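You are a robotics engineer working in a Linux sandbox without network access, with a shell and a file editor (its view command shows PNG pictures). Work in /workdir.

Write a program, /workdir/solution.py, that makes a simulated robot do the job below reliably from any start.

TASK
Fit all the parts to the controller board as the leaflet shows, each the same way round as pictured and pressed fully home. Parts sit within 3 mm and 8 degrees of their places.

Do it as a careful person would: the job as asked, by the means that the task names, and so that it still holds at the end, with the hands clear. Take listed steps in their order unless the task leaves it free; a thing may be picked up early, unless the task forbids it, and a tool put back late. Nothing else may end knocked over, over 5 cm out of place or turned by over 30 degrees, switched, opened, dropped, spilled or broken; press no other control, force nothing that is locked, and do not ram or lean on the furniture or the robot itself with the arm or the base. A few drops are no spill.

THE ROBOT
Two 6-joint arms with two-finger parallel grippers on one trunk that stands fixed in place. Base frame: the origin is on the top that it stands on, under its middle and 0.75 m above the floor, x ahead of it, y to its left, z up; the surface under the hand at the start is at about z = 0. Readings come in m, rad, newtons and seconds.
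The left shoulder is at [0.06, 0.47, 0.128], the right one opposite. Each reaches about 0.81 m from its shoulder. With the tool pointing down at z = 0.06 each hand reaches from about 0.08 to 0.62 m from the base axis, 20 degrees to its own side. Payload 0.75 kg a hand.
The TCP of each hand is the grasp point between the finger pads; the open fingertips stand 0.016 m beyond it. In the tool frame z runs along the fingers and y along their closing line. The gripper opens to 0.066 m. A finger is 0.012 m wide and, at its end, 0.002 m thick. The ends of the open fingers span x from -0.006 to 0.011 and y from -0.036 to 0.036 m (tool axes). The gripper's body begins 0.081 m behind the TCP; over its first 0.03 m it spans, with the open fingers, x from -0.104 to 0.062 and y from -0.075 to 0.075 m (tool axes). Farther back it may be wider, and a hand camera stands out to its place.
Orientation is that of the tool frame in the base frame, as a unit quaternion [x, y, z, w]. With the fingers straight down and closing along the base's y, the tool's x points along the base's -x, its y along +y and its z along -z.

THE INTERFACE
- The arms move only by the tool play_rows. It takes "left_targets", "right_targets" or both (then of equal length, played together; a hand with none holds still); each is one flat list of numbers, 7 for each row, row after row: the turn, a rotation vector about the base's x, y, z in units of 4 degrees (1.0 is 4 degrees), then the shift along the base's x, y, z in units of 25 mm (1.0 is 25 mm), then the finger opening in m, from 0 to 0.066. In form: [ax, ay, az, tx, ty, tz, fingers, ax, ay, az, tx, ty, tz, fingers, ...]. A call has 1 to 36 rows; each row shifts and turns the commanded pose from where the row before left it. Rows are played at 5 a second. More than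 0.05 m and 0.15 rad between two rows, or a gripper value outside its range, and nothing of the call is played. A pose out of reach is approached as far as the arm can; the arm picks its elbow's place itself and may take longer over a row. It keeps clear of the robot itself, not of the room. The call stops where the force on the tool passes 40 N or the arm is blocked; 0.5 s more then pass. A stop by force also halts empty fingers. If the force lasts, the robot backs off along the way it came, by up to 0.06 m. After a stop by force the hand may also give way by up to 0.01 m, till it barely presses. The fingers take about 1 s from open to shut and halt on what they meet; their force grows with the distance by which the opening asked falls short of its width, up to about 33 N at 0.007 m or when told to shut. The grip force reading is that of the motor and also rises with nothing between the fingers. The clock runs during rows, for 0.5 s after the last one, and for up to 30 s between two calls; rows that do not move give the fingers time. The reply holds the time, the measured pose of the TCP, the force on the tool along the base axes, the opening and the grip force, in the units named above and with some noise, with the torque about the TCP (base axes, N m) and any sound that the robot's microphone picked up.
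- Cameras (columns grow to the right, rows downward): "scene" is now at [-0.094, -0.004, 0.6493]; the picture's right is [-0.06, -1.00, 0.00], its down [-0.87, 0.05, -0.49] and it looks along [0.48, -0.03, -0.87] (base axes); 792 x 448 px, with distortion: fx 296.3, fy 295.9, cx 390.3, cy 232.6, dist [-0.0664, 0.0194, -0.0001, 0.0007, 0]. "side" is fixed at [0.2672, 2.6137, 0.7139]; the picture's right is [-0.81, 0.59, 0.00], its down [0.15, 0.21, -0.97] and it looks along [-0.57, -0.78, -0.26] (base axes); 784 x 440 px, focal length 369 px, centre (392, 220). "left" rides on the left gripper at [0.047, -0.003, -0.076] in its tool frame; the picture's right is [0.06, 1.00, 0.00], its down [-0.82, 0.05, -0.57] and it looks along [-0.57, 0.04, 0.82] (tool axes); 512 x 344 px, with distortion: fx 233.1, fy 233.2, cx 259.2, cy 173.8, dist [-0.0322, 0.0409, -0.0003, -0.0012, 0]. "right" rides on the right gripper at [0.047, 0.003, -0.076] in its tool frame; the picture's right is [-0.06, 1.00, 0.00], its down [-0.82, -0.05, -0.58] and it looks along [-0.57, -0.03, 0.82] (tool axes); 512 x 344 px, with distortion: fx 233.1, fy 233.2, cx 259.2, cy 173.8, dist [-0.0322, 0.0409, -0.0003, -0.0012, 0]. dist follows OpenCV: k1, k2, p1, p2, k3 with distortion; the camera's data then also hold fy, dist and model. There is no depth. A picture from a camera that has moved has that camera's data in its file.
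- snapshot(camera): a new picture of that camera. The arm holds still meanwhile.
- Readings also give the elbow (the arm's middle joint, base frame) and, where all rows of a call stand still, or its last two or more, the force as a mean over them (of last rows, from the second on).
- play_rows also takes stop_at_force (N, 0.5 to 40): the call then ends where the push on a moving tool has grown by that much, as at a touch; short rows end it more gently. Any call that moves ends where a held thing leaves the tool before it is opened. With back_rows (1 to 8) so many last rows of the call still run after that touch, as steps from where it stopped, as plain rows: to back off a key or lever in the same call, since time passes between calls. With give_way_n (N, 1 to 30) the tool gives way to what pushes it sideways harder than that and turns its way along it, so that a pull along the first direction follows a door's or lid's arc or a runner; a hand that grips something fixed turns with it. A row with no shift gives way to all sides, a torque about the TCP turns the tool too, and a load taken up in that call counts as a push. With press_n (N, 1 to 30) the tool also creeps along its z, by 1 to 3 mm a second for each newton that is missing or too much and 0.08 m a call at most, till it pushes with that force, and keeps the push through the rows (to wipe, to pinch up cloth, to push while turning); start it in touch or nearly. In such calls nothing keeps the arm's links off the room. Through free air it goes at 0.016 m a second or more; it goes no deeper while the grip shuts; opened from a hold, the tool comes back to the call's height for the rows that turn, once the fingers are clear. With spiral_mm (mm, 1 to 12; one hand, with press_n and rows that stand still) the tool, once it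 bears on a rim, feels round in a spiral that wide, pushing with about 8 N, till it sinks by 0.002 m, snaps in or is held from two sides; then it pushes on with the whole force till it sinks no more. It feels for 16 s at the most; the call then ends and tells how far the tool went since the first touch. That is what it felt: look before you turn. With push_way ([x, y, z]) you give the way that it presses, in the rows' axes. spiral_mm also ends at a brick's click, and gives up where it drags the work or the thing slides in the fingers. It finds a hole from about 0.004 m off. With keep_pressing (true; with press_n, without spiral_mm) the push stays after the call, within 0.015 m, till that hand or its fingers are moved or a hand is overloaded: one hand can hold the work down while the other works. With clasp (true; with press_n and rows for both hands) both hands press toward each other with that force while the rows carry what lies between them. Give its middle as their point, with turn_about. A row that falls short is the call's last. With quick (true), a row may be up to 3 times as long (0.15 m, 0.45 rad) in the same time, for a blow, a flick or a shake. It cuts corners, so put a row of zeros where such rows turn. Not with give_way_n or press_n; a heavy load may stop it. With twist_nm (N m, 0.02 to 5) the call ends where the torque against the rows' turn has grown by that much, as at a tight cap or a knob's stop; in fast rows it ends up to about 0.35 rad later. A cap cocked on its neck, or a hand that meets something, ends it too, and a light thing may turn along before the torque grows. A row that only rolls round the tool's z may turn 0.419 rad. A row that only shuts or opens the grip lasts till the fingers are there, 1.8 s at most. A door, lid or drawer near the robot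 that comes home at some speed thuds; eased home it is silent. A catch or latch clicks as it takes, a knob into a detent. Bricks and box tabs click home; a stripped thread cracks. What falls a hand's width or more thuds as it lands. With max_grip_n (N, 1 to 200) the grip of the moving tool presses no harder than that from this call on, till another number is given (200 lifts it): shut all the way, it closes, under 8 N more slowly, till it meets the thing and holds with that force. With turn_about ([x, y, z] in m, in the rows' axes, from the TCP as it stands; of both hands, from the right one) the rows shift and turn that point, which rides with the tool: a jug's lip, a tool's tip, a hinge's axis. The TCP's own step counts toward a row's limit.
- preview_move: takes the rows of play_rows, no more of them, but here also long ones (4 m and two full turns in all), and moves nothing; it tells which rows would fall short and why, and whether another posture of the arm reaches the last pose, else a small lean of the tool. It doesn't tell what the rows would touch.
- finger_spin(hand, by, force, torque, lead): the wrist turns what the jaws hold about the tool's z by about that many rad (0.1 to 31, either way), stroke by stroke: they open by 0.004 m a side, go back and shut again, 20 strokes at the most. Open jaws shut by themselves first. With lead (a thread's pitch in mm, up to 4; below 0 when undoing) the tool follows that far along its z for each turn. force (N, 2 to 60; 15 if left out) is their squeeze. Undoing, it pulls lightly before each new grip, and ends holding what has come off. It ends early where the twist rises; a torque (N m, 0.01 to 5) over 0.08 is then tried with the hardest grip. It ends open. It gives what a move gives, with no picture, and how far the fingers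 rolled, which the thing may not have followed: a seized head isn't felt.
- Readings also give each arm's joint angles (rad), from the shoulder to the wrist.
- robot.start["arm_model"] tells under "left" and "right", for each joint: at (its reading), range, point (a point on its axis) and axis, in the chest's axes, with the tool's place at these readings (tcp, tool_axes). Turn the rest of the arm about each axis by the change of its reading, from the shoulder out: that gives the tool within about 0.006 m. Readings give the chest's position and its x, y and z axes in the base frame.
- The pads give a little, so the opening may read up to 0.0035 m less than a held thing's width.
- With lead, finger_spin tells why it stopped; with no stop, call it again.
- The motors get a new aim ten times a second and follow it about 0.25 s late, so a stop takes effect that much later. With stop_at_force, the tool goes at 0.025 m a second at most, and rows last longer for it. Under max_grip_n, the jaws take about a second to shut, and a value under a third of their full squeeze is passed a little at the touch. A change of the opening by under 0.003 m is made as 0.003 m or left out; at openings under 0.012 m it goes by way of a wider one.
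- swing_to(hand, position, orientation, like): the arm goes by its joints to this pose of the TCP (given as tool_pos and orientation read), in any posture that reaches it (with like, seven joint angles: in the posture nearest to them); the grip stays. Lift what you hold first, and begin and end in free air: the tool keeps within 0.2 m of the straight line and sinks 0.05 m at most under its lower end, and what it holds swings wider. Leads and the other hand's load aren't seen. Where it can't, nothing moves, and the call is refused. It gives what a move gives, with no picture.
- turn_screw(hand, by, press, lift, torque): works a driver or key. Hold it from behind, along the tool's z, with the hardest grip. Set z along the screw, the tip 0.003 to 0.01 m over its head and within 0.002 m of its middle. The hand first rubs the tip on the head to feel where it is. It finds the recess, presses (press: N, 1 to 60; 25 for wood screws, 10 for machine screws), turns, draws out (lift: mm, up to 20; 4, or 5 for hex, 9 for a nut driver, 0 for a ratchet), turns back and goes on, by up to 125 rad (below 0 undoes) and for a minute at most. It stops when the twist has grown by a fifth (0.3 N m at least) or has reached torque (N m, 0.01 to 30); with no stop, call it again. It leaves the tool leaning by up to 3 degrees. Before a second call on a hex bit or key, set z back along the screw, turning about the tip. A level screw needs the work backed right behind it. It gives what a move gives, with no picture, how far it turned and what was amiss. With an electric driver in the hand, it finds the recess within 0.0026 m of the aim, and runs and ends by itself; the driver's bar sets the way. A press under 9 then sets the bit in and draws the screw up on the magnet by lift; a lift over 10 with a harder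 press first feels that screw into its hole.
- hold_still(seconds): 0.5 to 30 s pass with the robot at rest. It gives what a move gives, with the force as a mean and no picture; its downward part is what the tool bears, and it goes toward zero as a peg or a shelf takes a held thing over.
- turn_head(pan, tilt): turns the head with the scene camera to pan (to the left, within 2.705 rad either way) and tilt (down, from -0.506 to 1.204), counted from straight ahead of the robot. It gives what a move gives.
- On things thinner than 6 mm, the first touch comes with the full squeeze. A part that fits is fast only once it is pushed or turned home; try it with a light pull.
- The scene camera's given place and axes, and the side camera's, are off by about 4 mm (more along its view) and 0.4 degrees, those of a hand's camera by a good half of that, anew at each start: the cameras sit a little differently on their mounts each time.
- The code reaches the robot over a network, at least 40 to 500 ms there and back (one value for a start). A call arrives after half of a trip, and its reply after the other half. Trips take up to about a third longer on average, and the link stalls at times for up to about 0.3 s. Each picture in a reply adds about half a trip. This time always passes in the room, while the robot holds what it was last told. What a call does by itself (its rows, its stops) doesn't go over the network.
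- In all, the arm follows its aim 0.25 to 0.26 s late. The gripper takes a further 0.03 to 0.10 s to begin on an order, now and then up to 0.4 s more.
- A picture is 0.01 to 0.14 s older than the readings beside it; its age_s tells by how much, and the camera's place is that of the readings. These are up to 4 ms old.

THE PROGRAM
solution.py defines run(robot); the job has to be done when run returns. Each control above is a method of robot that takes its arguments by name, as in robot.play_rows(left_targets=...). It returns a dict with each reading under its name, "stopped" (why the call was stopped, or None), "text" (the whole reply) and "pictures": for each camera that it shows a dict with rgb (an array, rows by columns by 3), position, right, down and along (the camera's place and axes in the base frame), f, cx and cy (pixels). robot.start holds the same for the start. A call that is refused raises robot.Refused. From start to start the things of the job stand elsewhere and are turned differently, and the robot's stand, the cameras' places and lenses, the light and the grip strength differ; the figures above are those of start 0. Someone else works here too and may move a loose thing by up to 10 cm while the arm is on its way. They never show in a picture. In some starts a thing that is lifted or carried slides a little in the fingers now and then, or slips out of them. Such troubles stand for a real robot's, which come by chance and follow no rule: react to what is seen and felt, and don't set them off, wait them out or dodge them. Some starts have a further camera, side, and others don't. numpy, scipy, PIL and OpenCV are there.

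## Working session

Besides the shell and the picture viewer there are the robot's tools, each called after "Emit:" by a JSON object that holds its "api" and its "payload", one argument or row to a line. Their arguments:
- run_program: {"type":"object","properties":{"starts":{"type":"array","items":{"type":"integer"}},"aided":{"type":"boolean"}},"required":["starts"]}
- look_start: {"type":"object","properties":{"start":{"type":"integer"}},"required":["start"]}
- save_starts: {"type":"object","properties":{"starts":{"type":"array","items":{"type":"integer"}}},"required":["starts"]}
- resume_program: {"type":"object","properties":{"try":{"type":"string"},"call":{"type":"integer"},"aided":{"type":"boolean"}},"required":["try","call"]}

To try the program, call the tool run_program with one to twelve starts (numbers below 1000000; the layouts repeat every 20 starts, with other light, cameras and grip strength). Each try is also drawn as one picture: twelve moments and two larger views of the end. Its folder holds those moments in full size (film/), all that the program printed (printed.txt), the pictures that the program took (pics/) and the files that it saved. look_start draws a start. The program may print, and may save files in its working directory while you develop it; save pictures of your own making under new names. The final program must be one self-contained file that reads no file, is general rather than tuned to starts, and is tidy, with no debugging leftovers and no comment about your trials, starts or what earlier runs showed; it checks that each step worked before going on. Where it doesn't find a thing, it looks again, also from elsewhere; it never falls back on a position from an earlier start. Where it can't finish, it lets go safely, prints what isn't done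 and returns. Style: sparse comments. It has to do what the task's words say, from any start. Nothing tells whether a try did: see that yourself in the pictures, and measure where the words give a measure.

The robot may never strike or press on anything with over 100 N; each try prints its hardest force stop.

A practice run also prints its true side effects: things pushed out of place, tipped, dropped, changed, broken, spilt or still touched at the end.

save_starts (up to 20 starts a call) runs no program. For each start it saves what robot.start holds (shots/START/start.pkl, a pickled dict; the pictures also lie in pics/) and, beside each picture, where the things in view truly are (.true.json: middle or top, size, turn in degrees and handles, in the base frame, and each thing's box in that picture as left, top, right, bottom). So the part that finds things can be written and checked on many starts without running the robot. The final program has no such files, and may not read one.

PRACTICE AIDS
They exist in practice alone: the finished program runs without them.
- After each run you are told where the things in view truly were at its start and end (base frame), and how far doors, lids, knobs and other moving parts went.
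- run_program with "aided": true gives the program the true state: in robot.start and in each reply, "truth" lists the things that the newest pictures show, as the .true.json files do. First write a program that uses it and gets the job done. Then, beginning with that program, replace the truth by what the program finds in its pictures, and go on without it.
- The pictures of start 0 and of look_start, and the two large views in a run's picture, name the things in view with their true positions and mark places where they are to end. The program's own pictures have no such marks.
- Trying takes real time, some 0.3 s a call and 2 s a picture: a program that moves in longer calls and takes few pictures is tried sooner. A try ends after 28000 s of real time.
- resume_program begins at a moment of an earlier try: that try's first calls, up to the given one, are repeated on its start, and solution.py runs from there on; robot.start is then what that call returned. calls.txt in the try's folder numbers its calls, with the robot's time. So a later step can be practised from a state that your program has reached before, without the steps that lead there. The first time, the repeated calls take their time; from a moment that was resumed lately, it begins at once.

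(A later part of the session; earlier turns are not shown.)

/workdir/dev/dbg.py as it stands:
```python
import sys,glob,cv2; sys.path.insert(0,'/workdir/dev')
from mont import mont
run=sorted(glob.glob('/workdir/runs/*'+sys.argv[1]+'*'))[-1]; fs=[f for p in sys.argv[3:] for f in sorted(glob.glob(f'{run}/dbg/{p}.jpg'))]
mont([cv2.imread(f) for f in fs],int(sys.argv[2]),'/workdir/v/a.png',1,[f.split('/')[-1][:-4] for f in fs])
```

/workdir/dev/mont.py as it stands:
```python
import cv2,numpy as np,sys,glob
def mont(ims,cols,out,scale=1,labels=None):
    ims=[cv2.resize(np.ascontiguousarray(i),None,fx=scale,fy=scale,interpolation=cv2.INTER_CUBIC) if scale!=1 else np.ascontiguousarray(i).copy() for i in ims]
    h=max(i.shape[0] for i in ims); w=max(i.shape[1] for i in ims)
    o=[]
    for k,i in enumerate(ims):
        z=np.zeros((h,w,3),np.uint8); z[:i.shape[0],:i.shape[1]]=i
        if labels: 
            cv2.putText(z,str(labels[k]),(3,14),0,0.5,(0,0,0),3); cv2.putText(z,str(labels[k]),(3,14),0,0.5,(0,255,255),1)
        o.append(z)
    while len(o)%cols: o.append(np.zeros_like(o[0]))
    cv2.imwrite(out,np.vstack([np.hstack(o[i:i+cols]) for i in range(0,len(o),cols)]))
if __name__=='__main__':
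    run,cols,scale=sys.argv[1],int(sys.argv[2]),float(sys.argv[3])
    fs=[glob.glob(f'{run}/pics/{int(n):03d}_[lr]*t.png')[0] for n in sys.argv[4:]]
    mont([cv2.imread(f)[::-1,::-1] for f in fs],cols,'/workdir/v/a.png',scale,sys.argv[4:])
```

```bash
cd /workdir && grep -vE "peck|press|examine|seen|in hand|gripped|touch" runs/030_start12/log.txt | cut -c1-170 | head -120
```

```text
 292 PLAN ('processor', -55, 0) [-171.4   63.4   18.1] face 5 cost -0.01 left (0, 1, 0, 10, 0) None call 99
 315 TROUBLE has shifted in the fingers call 109
 347 PLAN ('processor', -55, 0) [-139.9 -151.7    8.4] face 5 cost -0.03 left (0, 1, 0, 10, 0) None call 125
 373 TROUBLE has shifted in the fingers call 136
 408 PLAN ('processor', -55, 0) [-139.9 -151.9    8.4] face 5 cost -0.03 left (0, 1, 0, 10, 0) None call 150
 454       call 170 play_rows  heard: snap
 459   DONE processor True 0.57 [-1.1 -3.4  0.9 -0.4  0.4  1.5] | err [-0.1  0.2 -0.5] yaw -0/0 tilt 0/0
 465 PLAN ('driver', -62, 43.1) [-192.6   30.1   13.5] face 3 cost 2.63 left (0, -1, -48, 10, 0) [-141.1 -152.     6. ] call 174
 501 PLAN ('driver', -62, 43.1) [-139.6 -151.1   10.9] face 5 cost -0.03 left (0, 1, 0, 10, 0) None call 194
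 549       call 211 play_rows  heard: snap
 554   DONE driver True 0.69 [ 0.6 -0.2 -0.  -0.2  0.6  1.1] | err [-0.3  0.5  0.3] yaw -0/0 tilt 0/0
 558 PLAN ('driver', -20, 43.1) [-275.7   46.6   13.3] face 3 cost 2.09 left (0, -1, -90, 10, 0) [-138.4 -147.2    7.8] call 215
 588 PLAN ('driver', -20, 43.1) [-140.9 -151.1    6.8] face 3 cost 1.15 left (0, -1, -42, 10, 0) [-141.1 -152.     6. ] call 230
 627 PLAN ('driver', -20, 43.1) [-140.8 -152.7   10.9] face 5 cost -0.02 left (0, 1, 0, 10, 0) None call 246
 668       call 262 play_rows  heard: snap
 674   DONE driver True 0.72 [ 0.2 -0.2 -0.1 -0.1  0.6  1. ] | err [-0.2  0.4  0.3] yaw -0/0 tilt 0/1
 683 PLAN ('driver', 22, 43.1) [-359.    -8.6   10.9] face 4 cost 2.36 left (0, 1, 132, 10, 0) [-141.1 -146.5    7.8] call 266
 726 PLAN ('driver', 22, 43.1) [-140.8 -151.2    7.4] face 2 cost 1.18 left (0, 1, 42, 10, 0) [-141.1 -152.     6. ] call 284
 762 PLAN ('driver', 22, 43.1) [-140.3 -151.2   10.9] face 5 cost -0.00 left (0, 1, 0, 10, 0) None call 302
 864       call 335 play_rows  heard: snap
 869   DONE driver True 0.71 [ 0.7 -0.2  0.3 -0.1  0.5  0.8] | err [-0.2  0.4  0.3] yaw 0/0 tilt 0/0
 873 PLAN ('relay', 66, 43.1) [  8.4 100.   14.2] face 3 cost 2.19 left (0, 1, -90, 10, 0) [-137.1 -145.2    7.7] call 339
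 906 PLAN ('relay', 66, 43.1) [-140.  -151.4    8.5] face 3 cost 1.19 left (0, 1, -48, 10, 0) [ 104.  -152.     8.1] call 358
 917     travel left free 0.41 height 160 q [-1.1  0.5  1.6 -1.1  0.8  1.6]
 935 PLAN ('relay', 66, 43.1) [ 104.6 -151.3   15.8] face 5 cost 0.01 right (1, 1, 0, 10, 0) None call 373
 989       call 395 play_rows  heard: snap
 995   DONE relay True 0.60 [ 1.1 -0.3  0.6  0.1  0.   0.8] | err [-0.2  0.5  0.3] yaw 0/1 tilt 0/1
 998 PLAN ('relay', 66, 0) [270.1 -54.8  14.7] face 3 cost 2.05 right (0, 1, -90, 10, 0) [ 195.  -145.2    7.7] call 399
1041 PLAN ('relay', 66, 0) [ 197.9 -153.6    7. ] face 3 cost 1.12 right (0, 1, -48, 10, 0) [ 198.9 -152.     8.1] call 419
1079 PLAN ('relay', 66, 0) [ 198.5 -154.6   15.5] face 5 cost -0.02 right (1, 1, 0, 10, 0) None call 435
1146       call 457 play_rows  heard: snap
1151   DONE relay True 0.60 [ 2.  -0.4  0.   0.3  0.1  0.4] | err [-0.1  1.3  0.3] yaw -0/0 tilt 0/2
1154 PLAN ('red fuse', -5, 0) [-332.4   77.4    1.6] face 3 cost 2.18 left (0, 1, -90, 10, 0) [ -48.6 -153.5    2.4] call 461
1190 PLAN ('red fuse', -5, 0) [ -45.3 -151.4    2.3] face 3 cost 1.22 right (0, -1, -42, 10, 0) [233.4   9.2  15.8] call 478
1241 PLAN ('red fuse', -5, 0) [233.8  11.3  15.4] face 5 cost 0.02 right (1, 1, 0, 10, 0) None call 495
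1300       call 511 play_rows  heard: snap
1309   DONE red fuse True 0.52 [-0.4 -0.9 -0.   0.   0.   1. ] | err [0.  0.3 0.3] yaw 0/1 tilt 0/0
1311 PLAN ('blue fuse', 30, 0) [-127.5   96.1    9. ] face 3 cost 2.19 left (0, 1, -90, 10, 0) [ -48.4 -153.5    2.4] call 515
1363 PLAN ('blue fuse', 30, 0) [ -44.2 -151.9    2.3] face 3 cost 1.21 right (0, -1, -42, 10, 0) [233.4   9.2  15.8] call 536
1374 TROUBLE isn't where it was call 539
1384 TROUBLE has gone call 545
1473 PLAN ('blue fuse', 30, 0) [-131.6 -155.2    2.4] face 3 cost 1.27 right (0, -1, -48, 10, 0) [233.4   9.2  15.8] call 596
1511 PLAN ('blue fuse', 30, 0) [233.4  11.6  14.6] face 5 cost 0.05 right (1, 1, 0, 10, 0) None call 614
1569       call 633 play_rows  heard: snap
1576   DONE blue fuse True 0.61 [ 0.2 -0.3 -0.1  0.1 -0.   1.8] | err [0.1 0.4 0.3] yaw 0/0 tilt 0/0
1579 PLAN ('terminal', -66, -42.1) [-131.   -41.4   12.9] face 3 cost 2.04 left (0, 1, -90, 10, 0) [-139.3 -149.2    6.9] call 637
1620 PLAN ('terminal', -66, -42.1) [-140.9 -152.1    7. ] face 3 cost 1.10 left (0, 1, -48, 10, 0) [-141.  -152.1    7.5] call 655
1673   screws {-1: [0.2181272246511676, None], 1: [None, 0.021789336799512355]}
1673 PLAN ('terminal', -66, -42.1) [-139.4 -151.3   10.4] face 5 cost -0.04 left (1, -1, 0, 10, 0) None call 676
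1724       call 692 play_rows  heard: snap
1732   DONE terminal True 0.59 [-0.2  0.1 -0.1  0.1  0.1  0.6] | err [ 0.1 -0.1  0.7] yaw -0/0 tilt 0/0
1735 PLAN ('terminal', -28, -42.1) [282.6   2.2  12.4] face 3 cost 1.29 right (0, -1, -42, 10, 0) [ 199.3 -152.1    7.5] call 696
1788   screws {-1: [0.2264612379412427, None], 1: [None, 0.06729441445986566]}
1788 PLAN ('terminal', -28, -42.1) [ 196.9 -152.5   10.5] face 5 cost 0.01 right (0, 1, 0, 10, 0) None call 719
1824       call 735 play_rows  heard: snap
1830   DONE terminal True 0.52 [-0.2  1.3 -0.2  0.1  0.1  0.4] | err [ 0.1 -0.   0.7] yaw -0/0 tilt 0/1
1833 PLAN ('terminal', 10, -42.1) [325.5  -1.6   7.1] face 3 cost 1.14 right (0, 1, -48, 10, 0) [ 199.3 -152.1    7.5] call 739
1875   screws {-1: [0.2420020908673729, None], 1: [None, 0.022090597211064367]}
1875 PLAN ('terminal', 10, -42.1) [ 197.7 -151.5   10.5] face 5 cost -0.01 right (1, 1, 0, 10, 0) None call 759
1941       call 780 play_rows  heard: snap
1946   DONE terminal True 0.66 [-0.1 -0.2 -0.2 -0.  -0.   0.5] | err [ 0.4 -0.1  0.7] yaw 0/1 tilt 0/0
1950 PLAN ('power', 42, -42.1) [214.7 -54.8  11.5] face 0 cost 1.20 left (1, -1, -42, 10, 0) [-140.9 -151.9    7.5] call 784
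1970     travel left free 0.00 height 0 q [-1.6 -0.1  2.5  1.2  0.7  1. ]
1970 TROUBLE no free way call 795
1973     travel left free 0.00 height 0 q [-1.6 -0.1  2.5  1.2  0.7  1. ]
1973 TROUBLE no free way call 797
1974     travel left free 0.00 height 0 q [-1.6 -0.1  2.5  1.2  0.7  1. ]
1974 TROUBLE no free way call 798
1977     travel left free 0.00 height 0 q [-1.6 -0.1  2.5  1.2  0.7  1. ]
1977 TROUBLE no free way call 799
1979     travel left free 0.00 height 0 q [-1.6 -0.1  2.5  1.2  0.7  1. ]
1979 TROUBLE no free way call 800
1981     travel left free 0.00 height 0 q [-1.6 -0.1  2.5  1.2  0.7  1. ]
1981 TROUBLE no free way call 801
1983     travel left free 0.00 height 0 q [-1.6 -0.1  2.5  1.2  0.7  1. ]
1983 TROUBLE no free way call 802
1985     travel left free 0.00 height 0 q [-1.6 -0.1  2.5  1.2  0.7  1. ]
1985 TROUBLE no free way call 803
1988     travel left free 0.00 height 0 q [-1.6 -0.1  2.5  1.2  0.7  1. ]
1988 TROUBLE no free way call 804
1990     travel left free 0.00 height 0 q [-1.6 -0.1  2.5  1.2  0.7  1. ]
1990 TROUBLE no free way call 805
1992     travel left free 0.00 height 0 q [-1.6 -0.1  2.5  1.2  0.7  1. ]
1992 TROUBLE no free way call 806
1994     travel left free 0.00 height 0 q [-1.6 -0.1  2.5  1.2  0.7  1. ]
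1994 TROUBLE no free way call 807
1996     travel left free 0.00 height 0 q [-1.6 -0.1  2.5  1.2  0.7  1. ]
1996 TROUBLE no free way call 808
1998     travel left free 0.00 height 0 q [-1.6 -0.1  2.5  1.2  0.7  1. ]
1998 TROUBLE no free way call 809
2000     travel left free 0.00 height 0 q [-1.6 -0.1  2.5  1.2  0.7  1. ]
2000 TROUBLE no free way call 810
2002     travel left free 0.00 height 0 q [-1.6 -0.1  2.5  1.2  0.7  1. ]
2002 TROUBLE no free way call 811
2002 PLAN ('knob', 72.1, -42.1) [  22.9 -117.2    8.8] face 5 cost 0.01 right (0, 1, 0, 10, 0) None call 811
2072       call 831 play_rows  heard: snap
2081   DONE knob True 0.70 [ 0.4  0.1  0.  -0.1 -0.2 -0.1] | err [ 0.3 -0.1  0. ] yaw -0/-58 tilt 0/0
2081 UNDONE ['power: no free way']
2089 END calls 836 t 1906.40
```

```bash
cd /workdir && f=runs/030_start12/log.txt; awk '$1>=292 && $1<=460' $f | cut -c1-200 | head -40; echo ....; grep -vE "peck|press|examine|seen|in hand|gripped|touch" runs/030_start8/log.txt | cut -c1-150 | head -30
```

```text
 292   examine ['power'] [213. -55.  13.] 2 power q 0.58 share 0.71 face 0 | err [ 1.7  0.3 -0.5] yaw 73/-10 tilt 90/90
 292 PLAN ('processor', -55, 0) [-171.4   63.4   18.1] face 5 cost -0.01 left (0, 1, 0, 10, 0) None call 99
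 303   seen 0.65 kit 0.52 moved [0.2 0.1 0. ] | err [-1.2  0.6  0.1] yaw 0/0 tilt 1/0
 308   gripped 43.00 of 44.00 miss [ 0.  -0.2 -0.1  0.3 -0.1 -0.6]
 315   in hand 0.50 [-0.2 -0.3 -0.4  0.3 -0.4 -0.6] slid 0.51 [-2.  -1.5 -1.1  0.3 -0.2 -1. ] | err [-0.9  0.3  0.8] yaw 0/0 tilt 0/1
 315 TROUBLE has shifted in the fingers call 109
 318   in hand 0.46 [-0.2 -0.2 -0.3  0.1  0.  -0.2] slid 0.47 [-1.5 -1.  -0.8 -0.2  0.2  0. ] | err [-0.7  0.4  1.6] yaw 1/1 tilt 0/1
 327   in hand 0.57 [-0.3  0.3  0.1 -0.5  0.1  0.8] slid 0.63 [-0.9  1.8 -0.4 -0.4  0.1  0.9] | err [ 0.2 -0.5  0.9] yaw -120/-121 tilt 1/1
 347   examine ['processor'] [-138.9 -150.7    7.7] 2 processor q 0.53 share 0.47 face 5 | err [ 0.1 -0.6  0.4] yaw -120/-120 tilt 0/0
 347 PLAN ('processor', -55, 0) [-139.9 -151.7    8.4] face 5 cost -0.03 left (0, 1, 0, 10, 0) None call 125
 352   seen 0.45 kit 0.63 moved [ 0.1 -0.2  0.3] | err [ 0.2 -0.7  0.7] yaw -119/-120 tilt 1/0
 356   gripped 43.00 of 44.00 miss [-0.4  0.1 -0.4  0.5  0.9 -0.3]
 371   in hand 0.50 [-0.  -0.3 -0.6  0.6 -0.4 -0.4] slid 0.51 [-1.3 -1.6 -1.2  0.6 -0.2 -0.9] | err [-0.5  0.6  0.4] yaw 0/0 tilt 1/2
 373 TROUBLE has shifted in the fingers call 136
 377   in hand 0.42 [-0.1 -0.2 -0.3 -0.2 -0.   0.2] slid 0.42 [-0.5 -1.4 -0.3 -0.5 -0.   0.5] | err [-0.5  0.8  1. ] yaw 1/0 tilt 1/2
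 386   in hand 0.56 [-0.3  0.3  0.2 -0.2  0.1  0.3] slid 0.58 [-1.1  2.1 -0.1 -0.   0.2  0.2] | err [-0.1 -0.6  0.9] yaw -120/-121 tilt 2/1
 408   examine ['processor'] [-140.  -152.     7.7] 2 processor q 0.53 share 0.45 face 5 | err [0.1 0.2 0.4] yaw -121/-121 tilt 0/0
 408 PLAN ('processor', -55, 0) [-139.9 -151.9    8.4] face 5 cost -0.03 left (0, 1, 0, 10, 0) None call 150
 413   seen 0.51 kit 0.61 moved [ 0.2 -0.1  0.4] | err [0.3 0.1 0.8] yaw -120/-121 tilt 1/0
 420   gripped 43.00 of 44.00 miss [-0.  -0.1  0.1  1.1  0.6  0.4]
 434   in hand 0.51 [-0.1 -0.3 -0.6  0.7 -0.3 -0.7] slid 0.53 [-1.3 -1.7 -1.1  0.7 -0.2 -1.1] | err [0.  0.3 1.4] yaw 1/0 tilt 0/2
 438     peck [ 2.4 -0. ] -> [1.7 1.6 3.2] F 1
 441     peck [ 2.4 -0. ] -> [ 2.7 -0.1  1.3] F 10
 442     touch 0.50 was [ 2.7 -0.1  1.3] now [ 2.7 -1.   0.1] | err [-0.4  0.5 -0.5] yaw -0/-1 tilt 2/1 board [-0.1 -0.1  0. ]
 446     peck [0. 0.] -> [-0.2 -2.4  0.2] F 11
 450     peck [0. 0.] -> [ 0.4 -0.5 -0.7] F 7
 451       press 10 [-0.2 -0.5 -1.8] [ 0.  1. 13.]
 453       press 14 [-0.4 -0.6 -3.2] [ 4.  3. 16.]
 454       call 170 play_rows  heard: snap
 454       press 18 [-0.5 -0.5 -6.4] [-3. -2. 17.]
 459   DONE processor True 0.57 [-1.1 -3.4  0.9 -0.4  0.4  1.5] | err [-0.1  0.2 -0.5] yaw -0/0 tilt 0/0
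....
 304 PLAN ('processor', -55, 0) [-329.    65.9    7.8] face 5 cost 0.01 left (0, 1, 0, 10, 0) None call 96
 328 TROUBLE has shifted in the fingers call 109
 360 PLAN ('processor', -55, 0) [-238.7 -151.2    7.5] face 5 cost -0.00 left (0, 1, 0, 10, 0) None call 125
 389 TROUBLE has shifted in the fingers call 138
 421 PLAN ('processor', -55, 0) [-239.1 -151.     7.8] face 5 cost -0.00 left (0, 1, 0, 10, 0) None call 153
 446 TROUBLE has shifted in the fingers call 166
 456 TROUBLE isn't held as it should be call 170
 483 PLAN ('processor', -55, 0) [-240.7 -149.9    7.4] face 5 cost -0.00 left (0, 1, 0, 10, 0) None call 183
 507 TROUBLE has shifted in the fingers call 194
 547 PLAN ('processor', -55, 0) [-240.7 -151.5    7.5] face 5 cost -0.00 left (0, 1, 0, 10, 0) None call 207
 589       call 225 play_rows  heard: snap
 596   DONE processor True 0.59 [ 0.  -2.1  0.7 -0.4  0.6  2.9] | err [-0.   0.  -0.5] yaw 0/0 tilt 0/2
 596 TROUBLE isn't home call 229
 614 PLAN ('processor', -55, 0) [-55.7   0.2  33.1] face 5 cost 0.03 right (0, 1, 0, 10, 0) None call 234
 633       call 242 play_rows STOP stopped in row 3 (right hand): the force on the tool passed its limit at 40 N (the readings are from after the stop
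 633 TROUBLE stopped in row 3 (right hand): the force on the tool passed its limit at 40 N (the readings are from after the stop); the commanded pose 
 635       call 243 play_rows  stops so far: 1, the hardest at 40 N
 639       call 245 play_rows  stops so far: 1, the hardest at 40 N
 642       call 247 play_rows  stops so far: 1, the hardest at 40 N
 644       call 248 play_rows  stops so far: 1, the hardest at 40 N
 645       call 249 play_rows  stops so far: 1, the hardest at 40 N
 646       call 250 play_rows  stops so far: 1, the hardest at 40 N
 647       call 251 play_rows  stops so far: 1, the hardest at 40 N
 648       call 252 play_rows  stops so far: 1, the hardest at 40 N
 651       call 254 play_rows  stops so far: 1, the hardest at 40 N
 658 PLAN ('processor', -55, 0) [  96.6 -151.     7.6] face 5 cost -0.02 right (0, 1, 0, 10, 0) None call 255
 662       call 256 play_rows  stops so far: 1, the hardest at 40 N
 664       call 258 play_rows  stops so far: 1, the hardest at 40 N
 665       call 259 play_rows  stops so far: 1, the hardest at 40 N
 667       call 260 play_rows  stops so far: 1, the hardest at 40 N
```

```bash
cd /workdir && for s in 2 8 9 12; do echo == $s; grep TROUBLE runs/030_start$s/log.txt | sed 's/^ *[0-9]* //; s/ call.*//' | cut -c1-70 | sort | uniq -c | sort -rn | head -8; done; awk '$1<292' runs/030_start12/log.txt | cut -c1-170
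```

```text
== 2
     21 TROUBLE no free way
     14 TROUBLE won't go in
     11 TROUBLE has shifted in the fingers
      6 TROUBLE isn't where it was
      5 TROUBLE can't be seen
      4 TROUBLE isn't to be found
      4 TROUBLE isn't held as it should be
      4 TROUBLE has gone
== 8
     11 TROUBLE won't go in
     11 TROUBLE has shifted in the fingers
      2 TROUBLE isn't home
      2 TROUBLE has gone
      1 TROUBLE the fingers can't get at it
      1 TROUBLE stopped in row 3 (right hand): the force on the tool passed it
      1 TROUBLE isn't held as it should be
== 9
     58 TROUBLE isn't to be found
     14 TROUBLE has shifted in the fingers
     13 TROUBLE has gone
      7 TROUBLE won't go in
      7 TROUBLE isn't home
      6 TROUBLE the fingers can't get at it
      5 TROUBLE isn't where it was
      5 TROUBLE isn't held as it should be
== 12
     16 TROUBLE no free way
      2 TROUBLE has shifted in the fingers
      1 TROUBLE isn't where it was
      1 TROUBLE has gone
  86   examine ['processor'] [-186.   59.   13.] 2 processor q 0.60 share 0.68 face 5 | err [-1.4  0.5  0.1] yaw -0/0 tilt 0/0
 105   examine ['relay'] [ 6. 98. 13.] 2 relay q 0.54 share 0.55 face 3 | err [0.4 0.1 0.2] yaw -20/-21 tilt 90/90
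 121   examine ['relay'] [267. -46.  13.] 2 relay q 0.56 share 0.77 face 3 | err [ 1.1 -0.7  0.7] yaw -146/-146 tilt 90/90
 143   examine ['driver', 'red fuse'] [-279.   41.   13.] 2 driver q 0.49 share 0.70 face 3 | err [-0.7  0.7 -0.7] yaw -43/-43 tilt 95/95
 162   examine ['driver', 'red fuse'] [-327.   77.   13.] 2 red fuse q 0.60 share 0.67 face 3 | err [-0.4  0.5 -0.4] yaw 178/178 tilt 90/90
 184   examine ['driver'] [-195.   35.   13.] 2 driver q 0.44 share 0.66 face 3 | err [-0.6  0.2 -0.5] yaw 171/171 tilt 95/95
 205   examine ['driver'] [-363.  -10.   13.] 2 driver q 0.58 share 0.62 face 4 | err [-0.   0.5 -1.1] yaw -90/-91 tilt 180/180
 220   examine ['blue fuse'] [-132.   95.   13.] 2 blue fuse q 0.59 share 0.69 face 3 | err [-0.5  0.2  1. ] yaw -122/-122 tilt 90/90
 234   examine ['terminal'] [282.   2.  13.] 2 terminal q 0.51 share 0.85 face 3 | err [ 1.6  0.3 -0.6] yaw -106/-107 tilt 90/90
 245   examine ['terminal'] [324.  -4.  13.] 2 terminal q 0.46 share 0.79 face 3 | err [0.5 0.5 0.1] yaw -31/-30 tilt 90/90
 265   examine ['terminal'] [-132.  -40.   13.] 2 terminal q 0.54 share 0.85 face 3 | err [-1.  -0.3 -0.1] yaw 60/60 tilt 90/90
 277   examine ['knob'] [  24. -127.   13.] 2 knob q 0.82 share 0.57 face 5 | err [-0.1 -0.1  0.8] yaw 2/-55 tilt 0/0
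```

```bash
cd /workdir && for s in 2 9; do echo == $s; grep -vE "peck|press|examine|seen|in hand|gripped|touch|stops so far" runs/030_start$s/log.txt | cut -c1-135 | head -34; done
```

```text
== 2
 285 PLAN ('processor', -55, 0) [-330.5   22.4    7.5] face 5 cost 0.00 left (0, 1, 0, 10, 0) None call 97
 309 TROUBLE has shifted in the fingers call 107
 338 PLAN ('processor', -55, 0) [-238.5 -151.5    7.2] face 5 cost -0.00 left (0, 1, 0, 10, 0) None call 121
 362 TROUBLE has shifted in the fingers call 132
 392 PLAN ('processor', -55, 0) [-239.7 -152.4    7.2] face 5 cost -0.00 left (0, 1, 0, 10, 0) None call 145
 435       call 163 play_rows  heard: snap
 439   DONE processor True 0.58 [-0.2 -3.2  0.6 -0.4  0.5  2.2] | err [-0.1  0.2 -0.5] yaw -0/0 tilt 0/1
 439 TROUBLE isn't home call 167
 456 PLAN ('processor', -55, 0) [-55.6  -0.   32.6] face 5 cost 0.04 right (0, 1, 0, 10, 0) None call 172
 474 TROUBLE stopped in row 3 (right hand): the force on the tool passed its limit at 40 N (the readings are from after the stop); the 
 497 PLAN ('processor', -55, 0) [ 100.4 -152.8    7.6] face 5 cost -0.02 right (0, 1, 0, 10, 0) None call 192
 517 TROUBLE isn't held as it should be call 201
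 551 PLAN ('processor', -55, 0) [  99.4 -151.6    7.5] face 5 cost -0.02 right (0, 1, 0, 10, 0) None call 215
 570 TROUBLE has shifted in the fingers call 226
 599 PLAN ('processor', -55, 0) [  99.6 -152.9    7.4] face 5 cost -0.02 right (0, 1, 0, 10, 0) None call 239
 618 TROUBLE has shifted in the fingers call 249
 649 PLAN ('processor', -55, 0) [  98.5 -151.5    7.5] face 5 cost -0.02 right (0, 1, 0, 10, 0) None call 265
 669 TROUBLE has shifted in the fingers call 275
 691 PLAN ('processor', -55, 0) [ 100.3 -150.8    7.8] face 5 cost -0.02 right (0, 1, 0, 10, 0) None call 287
 710 TROUBLE has shifted in the fingers call 297
 742 PLAN ('processor', -55, 0) [  98.9 -151.5    7.6] face 5 cost -0.02 right (0, 1, 0, 10, 0) None call 311
 761 TROUBLE has shifted in the fingers call 321
 785 PLAN ('processor', -55, 0) [  99.2 -151.1    7.5] face 5 cost -0.02 right (0, 1, 0, 10, 0) None call 334
 980 TROUBLE won't go in call 392
1006 PLAN ('processor', -55, 0) [  98.6 -151.9    7.7] face 5 cost -0.02 right (0, 1, 0, 10, 0) None call 406
1027 TROUBLE has shifted in the fingers call 417
1054 PLAN ('processor', -55, 0) [  99.1 -150.9    7.6] face 5 cost -0.02 right (0, 1, 0, 10, 0) None call 431
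1074 TROUBLE has shifted in the fingers call 441
1106 PLAN ('processor', -55, 0) [  99.  -152.3    7.6] face 5 cost -0.02 right (0, 1, 0, 10, 0) None call 455
1344   DONE processor False 0.19 [-0.7  2.8 -2.3 -0.1  0.9 -2.8] | err [-1.1 -1.8 -0.5] yaw -0/0 tilt 0/34
1344 TROUBLE isn't home call 517
1426 PLAN ('processor', -55, 0) [-54.    3.4  32.5] face 5 cost 0.09 right (0, 1, 0, 10, 0) None call 527
1650 TROUBLE won't go in call 594
1679 PLAN ('processor', -55, 0) [  98.  -151.6    7.3] face 5 cost -0.01 right (0, -1, 0, 10, 0) None call 608
== 9
 302 PLAN ('processor', -55, 0) [-266.9    1.4   15.6] face 5 cost -0.04 left (0, 1, 0, 10, 0) None call 101
 327 TROUBLE has shifted in the fingers call 114
 357 PLAN ('processor', -55, 0) [-139.8 -152.3    8.1] face 5 cost -0.04 left (0, 1, 0, 10, 0) None call 126
 388 TROUBLE has shifted in the fingers call 140
 421 PLAN ('processor', -55, 0) [-138.1 -151.     8.3] face 5 cost -0.04 left (0, 1, 0, 10, 0) None call 154
 447 TROUBLE has shifted in the fingers call 166
 458 TROUBLE isn't held as it should be call 170
 482 PLAN ('processor', -55, 0) [-138.8 -150.5    7.6] face 5 cost -0.03 left (0, 1, 0, 10, 0) None call 181
 507 TROUBLE has shifted in the fingers call 190
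 550 PLAN ('processor', -55, 0) [-138.4 -151.9    8. ] face 5 cost -0.04 left (0, 1, 0, 10, 0) None call 204
 572 TROUBLE has shifted in the fingers call 214
 612 PLAN ('processor', -55, 0) [-138.1 -151.3    8.3] face 5 cost -0.04 left (0, 1, 0, 10, 0) None call 228
 630       call 239 play_rows STOP stopped in row 8 (left hand): the held thing left the tool; the commanded pose is now the measured o
 630 TROUBLE stopped in row 8 (left hand): the held thing left the tool; the commanded pose is now the measured one call 239
 643 TROUBLE has gone call 244
 753 PLAN ('processor', -55, 0) [ -82.4 -116.6   12.9] face 2 cost 1.14 left (0, 1, 42, 10, 0) [-139.9 -152.     6. ] call 294
 799 PLAN ('processor', -55, 0) [-137.8 -151.3    6.9] face 5 cost -0.04 left (0, 1, 0, 10, 0) None call 311
 823 TROUBLE has shifted in the fingers call 323
 856 PLAN ('processor', -55, 0) [-138.5 -151.4    8.3] face 5 cost -0.04 left (0, 1, 0, 10, 0) None call 336
 890 TROUBLE has shifted in the fingers call 349
 923 PLAN ('processor', -55, 0) [-138.9 -152.5    8.3] face 5 cost -0.04 left (0, 1, 0, 10, 0) None call 363
 978       call 380 play_rows  heard: snap
 986   DONE processor True 0.62 [-0.5 -2.8  0.5 -0.4  0.3  2. ] | err [-0.1  0.2 -0.5] yaw -0/0 tilt 0/1
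 990 PLAN ('driver', -62, 43.1) [-127.3   47.5   13.6] face 3 cost 1.88 left (0, 1, -48, 10, 0) [-140.1 -152.     6. ] call 384
1031 PLAN ('driver', -62, 43.1) [-136.8 -152.5   10.9] face 5 cost -0.03 left (0, 1, 0, 10, 0) None call 401
1086       call 421 play_rows  heard: snap
1093   DONE driver True 0.66 [ 0.8  0.3 -0.2 -0.3  0.8  0.9] | err [0.7 1.2 0.3] yaw 0/0 tilt 0/1
1101 PLAN ('driver', -20, 43.1) [-200.4    2.8   13.5] face 3 cost 3.29 left (2, -1, 0, 10, 0) [-137.4 -147.2    7.8] call 425
1156 PLAN ('driver', -20, 43.1) [-139.  -151.1    7.5] face 3 cost 1.15 left (0, -1, -42, 10, 0) [-140.1 -152.     6. ] call 446
1208 PLAN ('driver', -20, 43.1) [-139.3 -152.     8.5] face 5 cost -0.02 left (0, 1, 0, 10, 0) None call 465
1282       call 482 play_rows  heard: snap
1291   DONE driver True 0.70 [ 0.5  0.2 -0.1 -0.3  0.6  1.5] | err [0.7 0.3 0.3] yaw 0/0 tilt 0/1
1299 PLAN ('driver', 22, 43.1) [-327.6   23.8   11.3] face 4 cost 2.32 left (0, -1, -132, 10, 0) [-140.  -146.5    7.8] call 486
1364 PLAN ('driver', 22, 43.1) [-138.5 -151.5    7.1] face 3 cost 1.18 left (0, -1, -42, 10, 0) [-140.1 -152.     6. ] call 504
```

```bash
cd /workdir && awk '$1>=785 && $1<=900' runs/030_start2/log.txt | grep -v "stops so far" | cut -c1-175 | head -30; echo; grep -E "DONE|TROUBLE|PLAN" runs/030_start9/log.txt | awk '$1>1364' | cut -c1-135 | head -32; echo;  grep -E "DONE" runs/030_start2/log.txt | cut -c1-130 | tail -12
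```

```text
 785 PLAN ('processor', -55, 0) [  99.2 -151.1    7.5] face 5 cost -0.02 right (0, 1, 0, 10, 0) None call 334
 789   seen 0.55 kit 0.23 moved [0.2 0.3 0.4] | err [ 0.4  0.2 -0.1] yaw 30/29 tilt 1/0
 794   gripped 42.90 of 44.00 miss [ 0.4 -0.  -0.  -0.5  0.2  0.2]
 804   in hand 0.48 [-0.1 -0.2 -0.6  0.3 -0.4 -0.8] slid 0.53 [-1.7 -0.7 -1.4  0.3 -0.2 -1.2] | err [-0.3  0.9  1.1] yaw 1/0 tilt 0/2
 808     peck [-2.4 -0. ] -> [-1.2  0.2  4.1] F 1
 812     peck [-2.4 -0. ] -> [-3.8  0.2  1.7] F 6
 813     touch 0.44 was [-3.8  0.2  1.7] now [-4.  -0.8  0.1] | err [-0.1 -0.5 -0.4] yaw 0/-1 tilt 1/2 board [-0.1 -0.1  0. ]
 816     peck [0. 0.] -> [ 1.3  0.6 -0. ] F 10
 821     peck [0. 0.] -> [-0.7 -0.3  0.2] F 5
 824     peck [0.1 0. ] -> [-0.   0.5 -0.1] F 5
 828     peck [ 0.2 -0.3] -> [-0.3 -1.6 -0.2] F 6
 832     peck [ 0.2 -0.2] -> [-0.5 -0.6 -0.2] F 9
 836     peck [ 0.4 -0.2] -> [0.4 0.2 0.1] F 7
 840     peck [ 0.3 -0.4] -> [ 0.5 -0.3  0.2] F 6
 843     peck [-0.5  0.4] -> [-1.  -0.4 -0.1] F 11
 847     peck [-0.4  0.5] -> [-0.1  0.4  0.1] F 7
 850     peck [ 0.3 -0.6] -> [-0.2 -0.1 -0. ] F 8
 853     peck [-0.7  0.8] -> [-1.4  0.9 -0.2] F 7
 856     peck [-2.4  0. ] -> [-1.7  0.   2.8] F 0
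 860     peck [-2.4  0. ] -> [-3.   0.2  0.3] F 6
 861     touch 0.44 was [-3.   0.2  0.3] now [-3.1 -0.   0.1] | err [-0.2 -0.8 -0.5] yaw -0/-1 tilt 0/2 board [-0.1 -0.1  0. ]
 865     peck [0. 0.] -> [-0.4 -0.5 -0.2] F 4
 869     peck [0.2 0.2] -> [ 0.4  0.1 -0.5] F 5
 872       press 10 [ 0.5  0.  -0.6] [ 7. -3. 11.]
 877     peck [-0.3  0.4] -> [-1.2 -0.2 -0.3] F 7
 882     peck [-0.2  0.5] -> [ 0.4  1.7 -0.3] F 10
 888     peck [-0.2  0.4] -> [ 0.1  0.9 -0.3] F 8
 889       press 10 [ 0.2  0.7 -0.4] [ 5. -3. 11.]
 893     peck [-0.3  0.2] -> [-0.1 -0.1 -0.4] F 5
 895       press 10 [-0.1 -0.2 -0.4] [ 5. -2.  9.]

1404 PLAN ('driver', 22, 43.1) [-138.7 -151.8   10.9] face 5 cost -0.01 left (0, 1, 0, 10, 0) None call 520
1465   DONE driver True 0.69 [-1.5  0.6 -0.  -0.1  0.6  1. ] | err [0.7 0.4 0.3] yaw 0/0 tilt 0/3
1469 PLAN ('relay', 66, 43.1) [150.3  95.4  14. ] face 3 cost 1.52 right (0, -1, -42, 10, 0) [ 199.9 -152.     8.1] call 541
1513 PLAN ('relay', 66, 43.1) [ 199.1 -151.6   17.8] face 5 cost -0.01 right (1, 1, 0, 10, 0) None call 562
1617   DONE relay True 0.60 [ 0.6  2.3 -0.6  0.2  0.   0.9] | err [-0.3  0.5 -0.7] yaw 0/0 tilt 0/3
1621 PLAN ('relay', 66, 0) [281.4  -7.   14.4] face 3 cost 1.15 right (0, -1, -48, 10, 0) [ 200.4 -152.     8.1] call 591
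1666 PLAN ('relay', 66, 0) [ 199.3 -152.    17. ] face 5 cost -0.02 right (1, 1, 0, 10, 0) None call 611
1752   DONE relay True 0.61 [ 0.5  2.1 -1.1  0.1  0.   2.1] | err [ 0.1  1.3 -0.7] yaw 0/0 tilt 0/3
1752 TROUBLE isn't home call 636
1766 PLAN ('relay', 66, 0) [66.9  0.2 40.8] face 5 cost 0.02 right (1, 1, 0, 10, 0) None call 641
1792 TROUBLE stopped in row 5 (right hand): the force on the tool passed its limit at 40 N (the readings are from after the stop); the 
1802 TROUBLE stopped in row 5 (right hand): the force on the tool passed its limit at 40 N (the readings are from after the stop); the 
1837 PLAN ('relay', 66, 0) [ 198.3 -151.9   16.6] face 5 cost -0.02 right (1, 1, 0, 10, 0) None call 667
1880 TROUBLE has shifted in the fingers call 680
1920 PLAN ('relay', 66, 0) [ 210.  -155.2   16.7] face 5 cost -0.02 right (1, 1, 0, 10, 0) None call 693
2133 TROUBLE has shifted in the fingers call 738
2169 PLAN ('relay', 66, 0) [ 199.2 -151.4   16.1] face 5 cost -0.02 right (0, 1, 0, 10, 0) None call 752
2554 TROUBLE won't go in call 833
2582 PLAN ('relay', 66, 0) [ 198.7 -151.2   16.5] face 5 cost -0.02 right (1, 1, 0, 10, 0) None call 848
2849 TROUBLE won't go in call 902
2918 TROUBLE has gone call 923
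2998 PLAN ('relay', 66, 0) [149.6  25.8  16.1] face 0 cost 3.05 right (1, 1, -90, 10, 4) [ 197.1 -145.2    9.9] call 969
3042 PLAN ('relay', 66, 0) [ 202.8 -151.8   10.5] face 0 cost 1.12 right (1, 1, -48, 10, 0) [ 201.1 -152.     8.1] call 988
3082 PLAN ('relay', 66, 0) [ 199.2 -152.2   16.6] face 5 cost -0.02 right (0, 1, 0, 10, 0) None call 1004
3344 TROUBLE won't go in call 1057
3394 PLAN ('relay', 66, 0) [ 199.9 -152.6   16.1] face 5 cost -0.02 right (0, 1, 0, 10, 0) None call 1071
3819 TROUBLE won't go in call 1122
3866 PLAN ('relay', 66, 0) [ 201.3 -152.5   16.4] face 5 cost -0.02 right (1, 1, 0, 10, 0) None call 1133
4174 TROUBLE won't go in call 1194
4212 PLAN ('relay', 66, 0) [ 197.6 -151.6   16.2] face 5 cost -0.02 right (1, 1, 0, 10, 0) None call 1209
4458 TROUBLE won't go in call 1262
4500 PLAN ('relay', 66, 0) [ 197.8 -149.4   16.3] face 5 cost -0.02 right (1, 1, 0, 10, 0) None call 1278

1344   DONE processor False 0.19 [-0.7  2.8 -2.3 -0.1  0.9 -2.8] | err [-1.1 -1.8 -0.5] yaw -0/0 tilt 0/34
2064   DONE driver False 0.12 [-4.3  0.3  1.4 -0.1 -0.5  0.9] | err [ -1.  -51.7  22.3] yaw -0/-15 tilt 0/95
5288   DONE driver True 0.67 [ 0.1  0.9 -0.5  0.1  0.3 -0.3] | err [-4.1  2.9  0.3] yaw 0/2 tilt 0/1
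5824   DONE driver True 0.74 [-0.5 -0.1  0.2  0.2 -0.4  0. ] | err [-3.9  1.7  0.3] yaw 1/2 tilt 0/0
6084   DONE relay True 0.49 [-1.7 -0.3 -0.5  0.4  0.3  1. ] | err [-4.   0.7  0.3] yaw 1/2 tilt 0/1
6620   DONE red fuse True 0.53 [-0.1 -1.5 -0.2  0.   0.   1.9] | err [-5.   2.4  0.3] yaw 1/1 tilt 0/0
6793   DONE blue fuse True 0.58 [-0.2 -1.7 -0.2 -0.   0.   1.2] | err [-4.9  2.2  0.3] yaw 1/2 tilt 0/0
6932   DONE terminal True 0.56 [-0.6  0.8 -0.1 -0.1 -0.4  0.4] | err [-4.9  2.9  0.7] yaw 1/2 tilt 0/1
7085   DONE terminal True 0.52 [-0.5  1.1 -0.1 -0.1 -0.3  0.7] | err [-4.9  2.7  0.7] yaw 1/2 tilt 0/1
7287   DONE terminal True 0.52 [-0.6  1.3  0.1  0.1 -0.4  1.4] | err [-4.9  1.5 -0.3] yaw 1/2 tilt 0/1
8533   DONE knob True 0.69 [-0.6 -0.2  0.   0.1 -0.1  0.3] | err [-4.6  0.8  0. ] yaw 1/-162 tilt 0/0
8533 UNDONE ['processor: has shifted in the fingers', 'driver: no free way', 'relay: no free way', "power: can't be seen"]
```

```bash
cd /workdir && python3 dev/dbg.py 030_start12 6 '10?_*' '16?_*' '17?_*' '2[01]?_done' '63?_*' '83?_*' && tail -5 runs/030_start12/calls.txt | cut -c1-200; du -sh runs
```

```text
832 1896.4 s play_rows
833 1897.4 s play_rows
834 1898.8 s play_rows
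835 1898.8 s snapshot
836 1906.4 s play_rows
2.3G	runs
```

View /workdir/v/a.png

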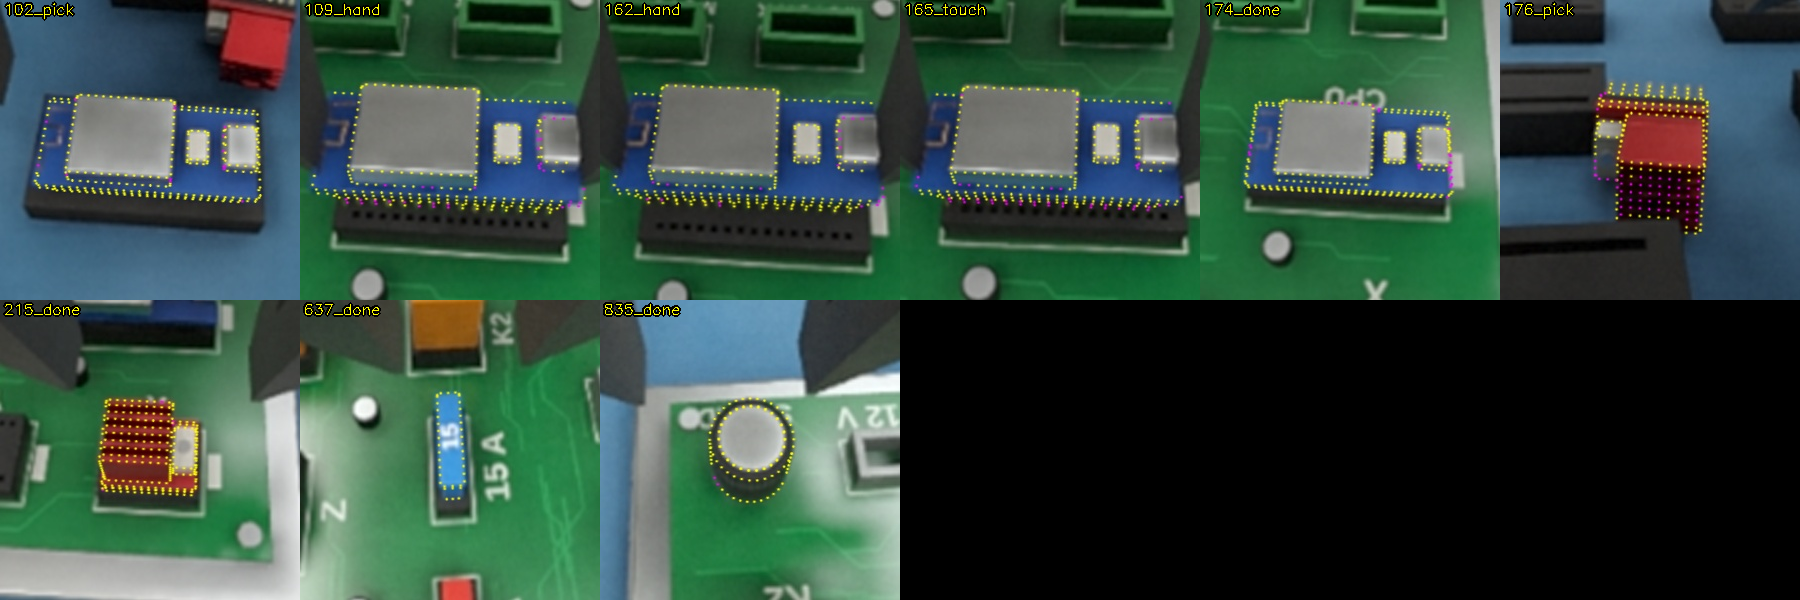

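```bash
cd /workdir && export OMP_NUM_THREADS=1; awk '$1>=436 && $1<=484' runs/030_start8/log.txt | cut -c1-190; echo; awk '$1>=497 && $1<=552' runs/030_start2/log.txt | grep -v "stops so"| cut -c1-190; echo; awk '$1>=612 && $1<=645' runs/030_start9/log.txt | cut -c1-190; grep -h "gripped" runs/030_start*/log.txt | awk '{k=$5; d=$3-$5; n[k]++; if(!(k in lo)||d<lo[k])lo[k]=d; if(!(k in hi)||d>hi[k])hi[k]=d; s[k]=s[k]" "sprintf("%.1f",d)} END{for(k in n) print k,n[k],substr(s[k],1,150)}'
```

```text
 446   in hand 0.53 [-0.3 -0.3 -0.1  0.5 -0.2 -0.6] slid 0.55 [-1.3 -1.8 -0.5  0.7 -0.1 -1.4] | err [-0.6  0.3  0.8] yaw -0/-1 tilt 1/1
 446 TROUBLE has shifted in the fingers call 166
 449   in hand 0.45 [-0.1 -0.2 -0.4 -0.1 -0.1  0.2] slid 0.45 [-0.6 -1.  -0.6 -0.3 -0.   0.3] | err [-0.6  0.9  0.6] yaw 0/-1 tilt 1/1
 456 TROUBLE isn't held as it should be call 170
 458   in hand 0.17 [-0.1 -0.  -0.1  1.2 -0.2  0. ] SLID 0.36 [ 0.5  2.5 -0.8  0.5  0.6  5.5] | err [-1.   2.3  1.5] yaw -89/-90 tilt 3/3
 466   in hand 0.30 [ 0.   0.1 -0.1 -0.4  0.1  0.4] SLID 0.54 [-0.5 -4.3 -0.  -0.9  2.7  1.8] | err [-1.6 -0.5  0.1] yaw 90/89 tilt 4/4
 483   examine ['processor'] [-238.3 -151.5    7.7] 2 processor q 0.52 share 0.42 face 5 | err [-1.7 -0.8 -0.6] yaw 88/88 tilt 0/0
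 483 PLAN ('processor', -55, 0) [-240.7 -149.9    7.4] face 5 cost -0.00 left (0, 1, 0, 10, 0) None call 183

 497   examine ['processor'] [ 100.8 -152.8    7.7] 2 processor q 0.56 share 0.49 face 5 | err [ 0.4  0.3 -0.4] yaw 30/30 tilt 0/0
 497 PLAN ('processor', -55, 0) [ 100.4 -152.8    7.6] face 5 cost -0.02 right (0, 1, 0, 10, 0) None call 192
 504   seen 0.52 kit 0.41 moved [0.1 0.1 0.3] | err [ 0.5  0.4 -0.1] yaw 31/30 tilt 1/0
 508   gripped 42.90 of 44.00 miss [ 0.   0.1  0.  -0.3 -0.1 -0.3]
 517 TROUBLE isn't held as it should be call 201
 521   in hand 0.10 [-0.   0.   0.   0.5 -0.3  0.1] SLID 0.48 [ 0.5 -1.3 -0.9  0.4  2.8  4.8] | err [-0.7  1.2  1.5] yaw 1/0 tilt 2/3
 534   in hand 0.59 [-0.2  0.2  0.3 -0.1  0.1  0.1] slid 0.58 [-0.6  0.8 -0.  -0.3  0.1  0.6] | err [ 0.9 -1.2  1.2] yaw 119/119 tilt 1/4
 550   examine ['processor'] [  98.1 -151.4    7.7] 2 processor q 0.42 share 0.47 face 5 | err [ 1.4 -0.5 -0.5] yaw 118/118 tilt 0/0
 551 PLAN ('processor', -55, 0) [  99.4 -151.6    7.5] face 5 cost -0.02 right (0, 1, 0, 10, 0) None call 215

 612   examine ['processor'] [-138.3 -151.2    7.7] 2 processor q 0.48 share 0.47 face 5 | err [-0.1 -0.2  0.3] yaw -120/-120 tilt 0/0
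 612 PLAN ('processor', -55, 0) [-138.1 -151.3    8.3] face 5 cost -0.04 left (0, 1, 0, 10, 0) None call 228
 618   seen 0.51 kit 0.65 moved [ 0.   0.1 -0.1] | err [-0.1 -0.1  0.2] yaw -120/-120 tilt 1/0
 626   gripped 42.90 of 44.00 miss [ 0.1  0.4  0.3 -0.7  0.1 -0.7]
 630       call 239 play_rows STOP stopped in row 8 (left hand): the held thing left the tool; the commanded pose is now the measured one stopped in row 8 (left hand): the held thing left th
 630 TROUBLE stopped in row 8 (left hand): the held thing left the tool; the commanded pose is now the measured one call 239
 643   examine ['processor'] [-141.  -151.7   38.1] 2 processor q 0.00 share -0.49 face 3 | err [-40.7 -53.3  -3.5] yaw -57/69 tilt 104/90
 643 TROUBLE has gone call 244
15.50 14  -0.5 -0.7 -0.7 -0.7 -0.7 -0.7 -0.7 -0.7 -0.7 -0.7 -0.7 -0.7 -0.7 -0.7
23.04 1  -1.2
21.44 2  -1.1 -1.1
44.00 44  -1.0 -1.0 -1.0 -1.1 -1.1 -1.1 -0.8 -1.1 -1.1 -1.1 -1.1 -1.1 -1.1 -1.1 -1.1 -1.1 -1.1 -0.8 -1.1 -1.0 -1.0 -1.0 -1.0 -1.0 -1.0 -1.0 -1.0 -1.0 -1.0 -1.0
17.00 8  -1.2 -1.6 -1.4 -1.4 -1.4 -1.4 -1.0 -1.0
19.90 13  -1.0 -1.0 -1.0 -1.0 -1.1 -1.1 -1.1 -1.1 -1.2 -1.2 -1.2 -1.2 -1.2
20.20 53  -0.8 -0.8 -0.8 -0.8 -0.8 -0.8 -0.8 -0.8 -1.1 -1.1 -1.1 -1.1 -1.1 -1.1 -1.1 -1.1 -1.1 -1.1 -1.1 -1.1 -1.1 -1.9 -2.2 -2.2 -1.1 -1.1 -2.2 -1.1 -1.1 -1.1
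21.10 26  -0.9 -0.9 -0.9 -0.9 -0.9 -1.1 -1.1 -1.1 -1.1 -1.1 -1.1 -1.1 -1.1 -0.8 -0.8 -0.8 -0.8 -0.8 -0.8 -0.8 -21.1 -21.1 -21.1 -21.1 -0.8 -0.8
19.00 14  -1.3 -1.3 -1.3 -1.3 -19.0 -1.3 -1.0 -1.3 -1.3 -1.3 -1.3 -1.6 -1.1 -1.5
13.50 10  -0.7 -0.6 -0.7 -0.7 -0.7 -0.6 -0.6 -0.6 -0.6 -0.6
12.80 1  -0.9
4.00 6  -0.4 -0.3 -0.5 -0.5 -0.5 -0.5
```

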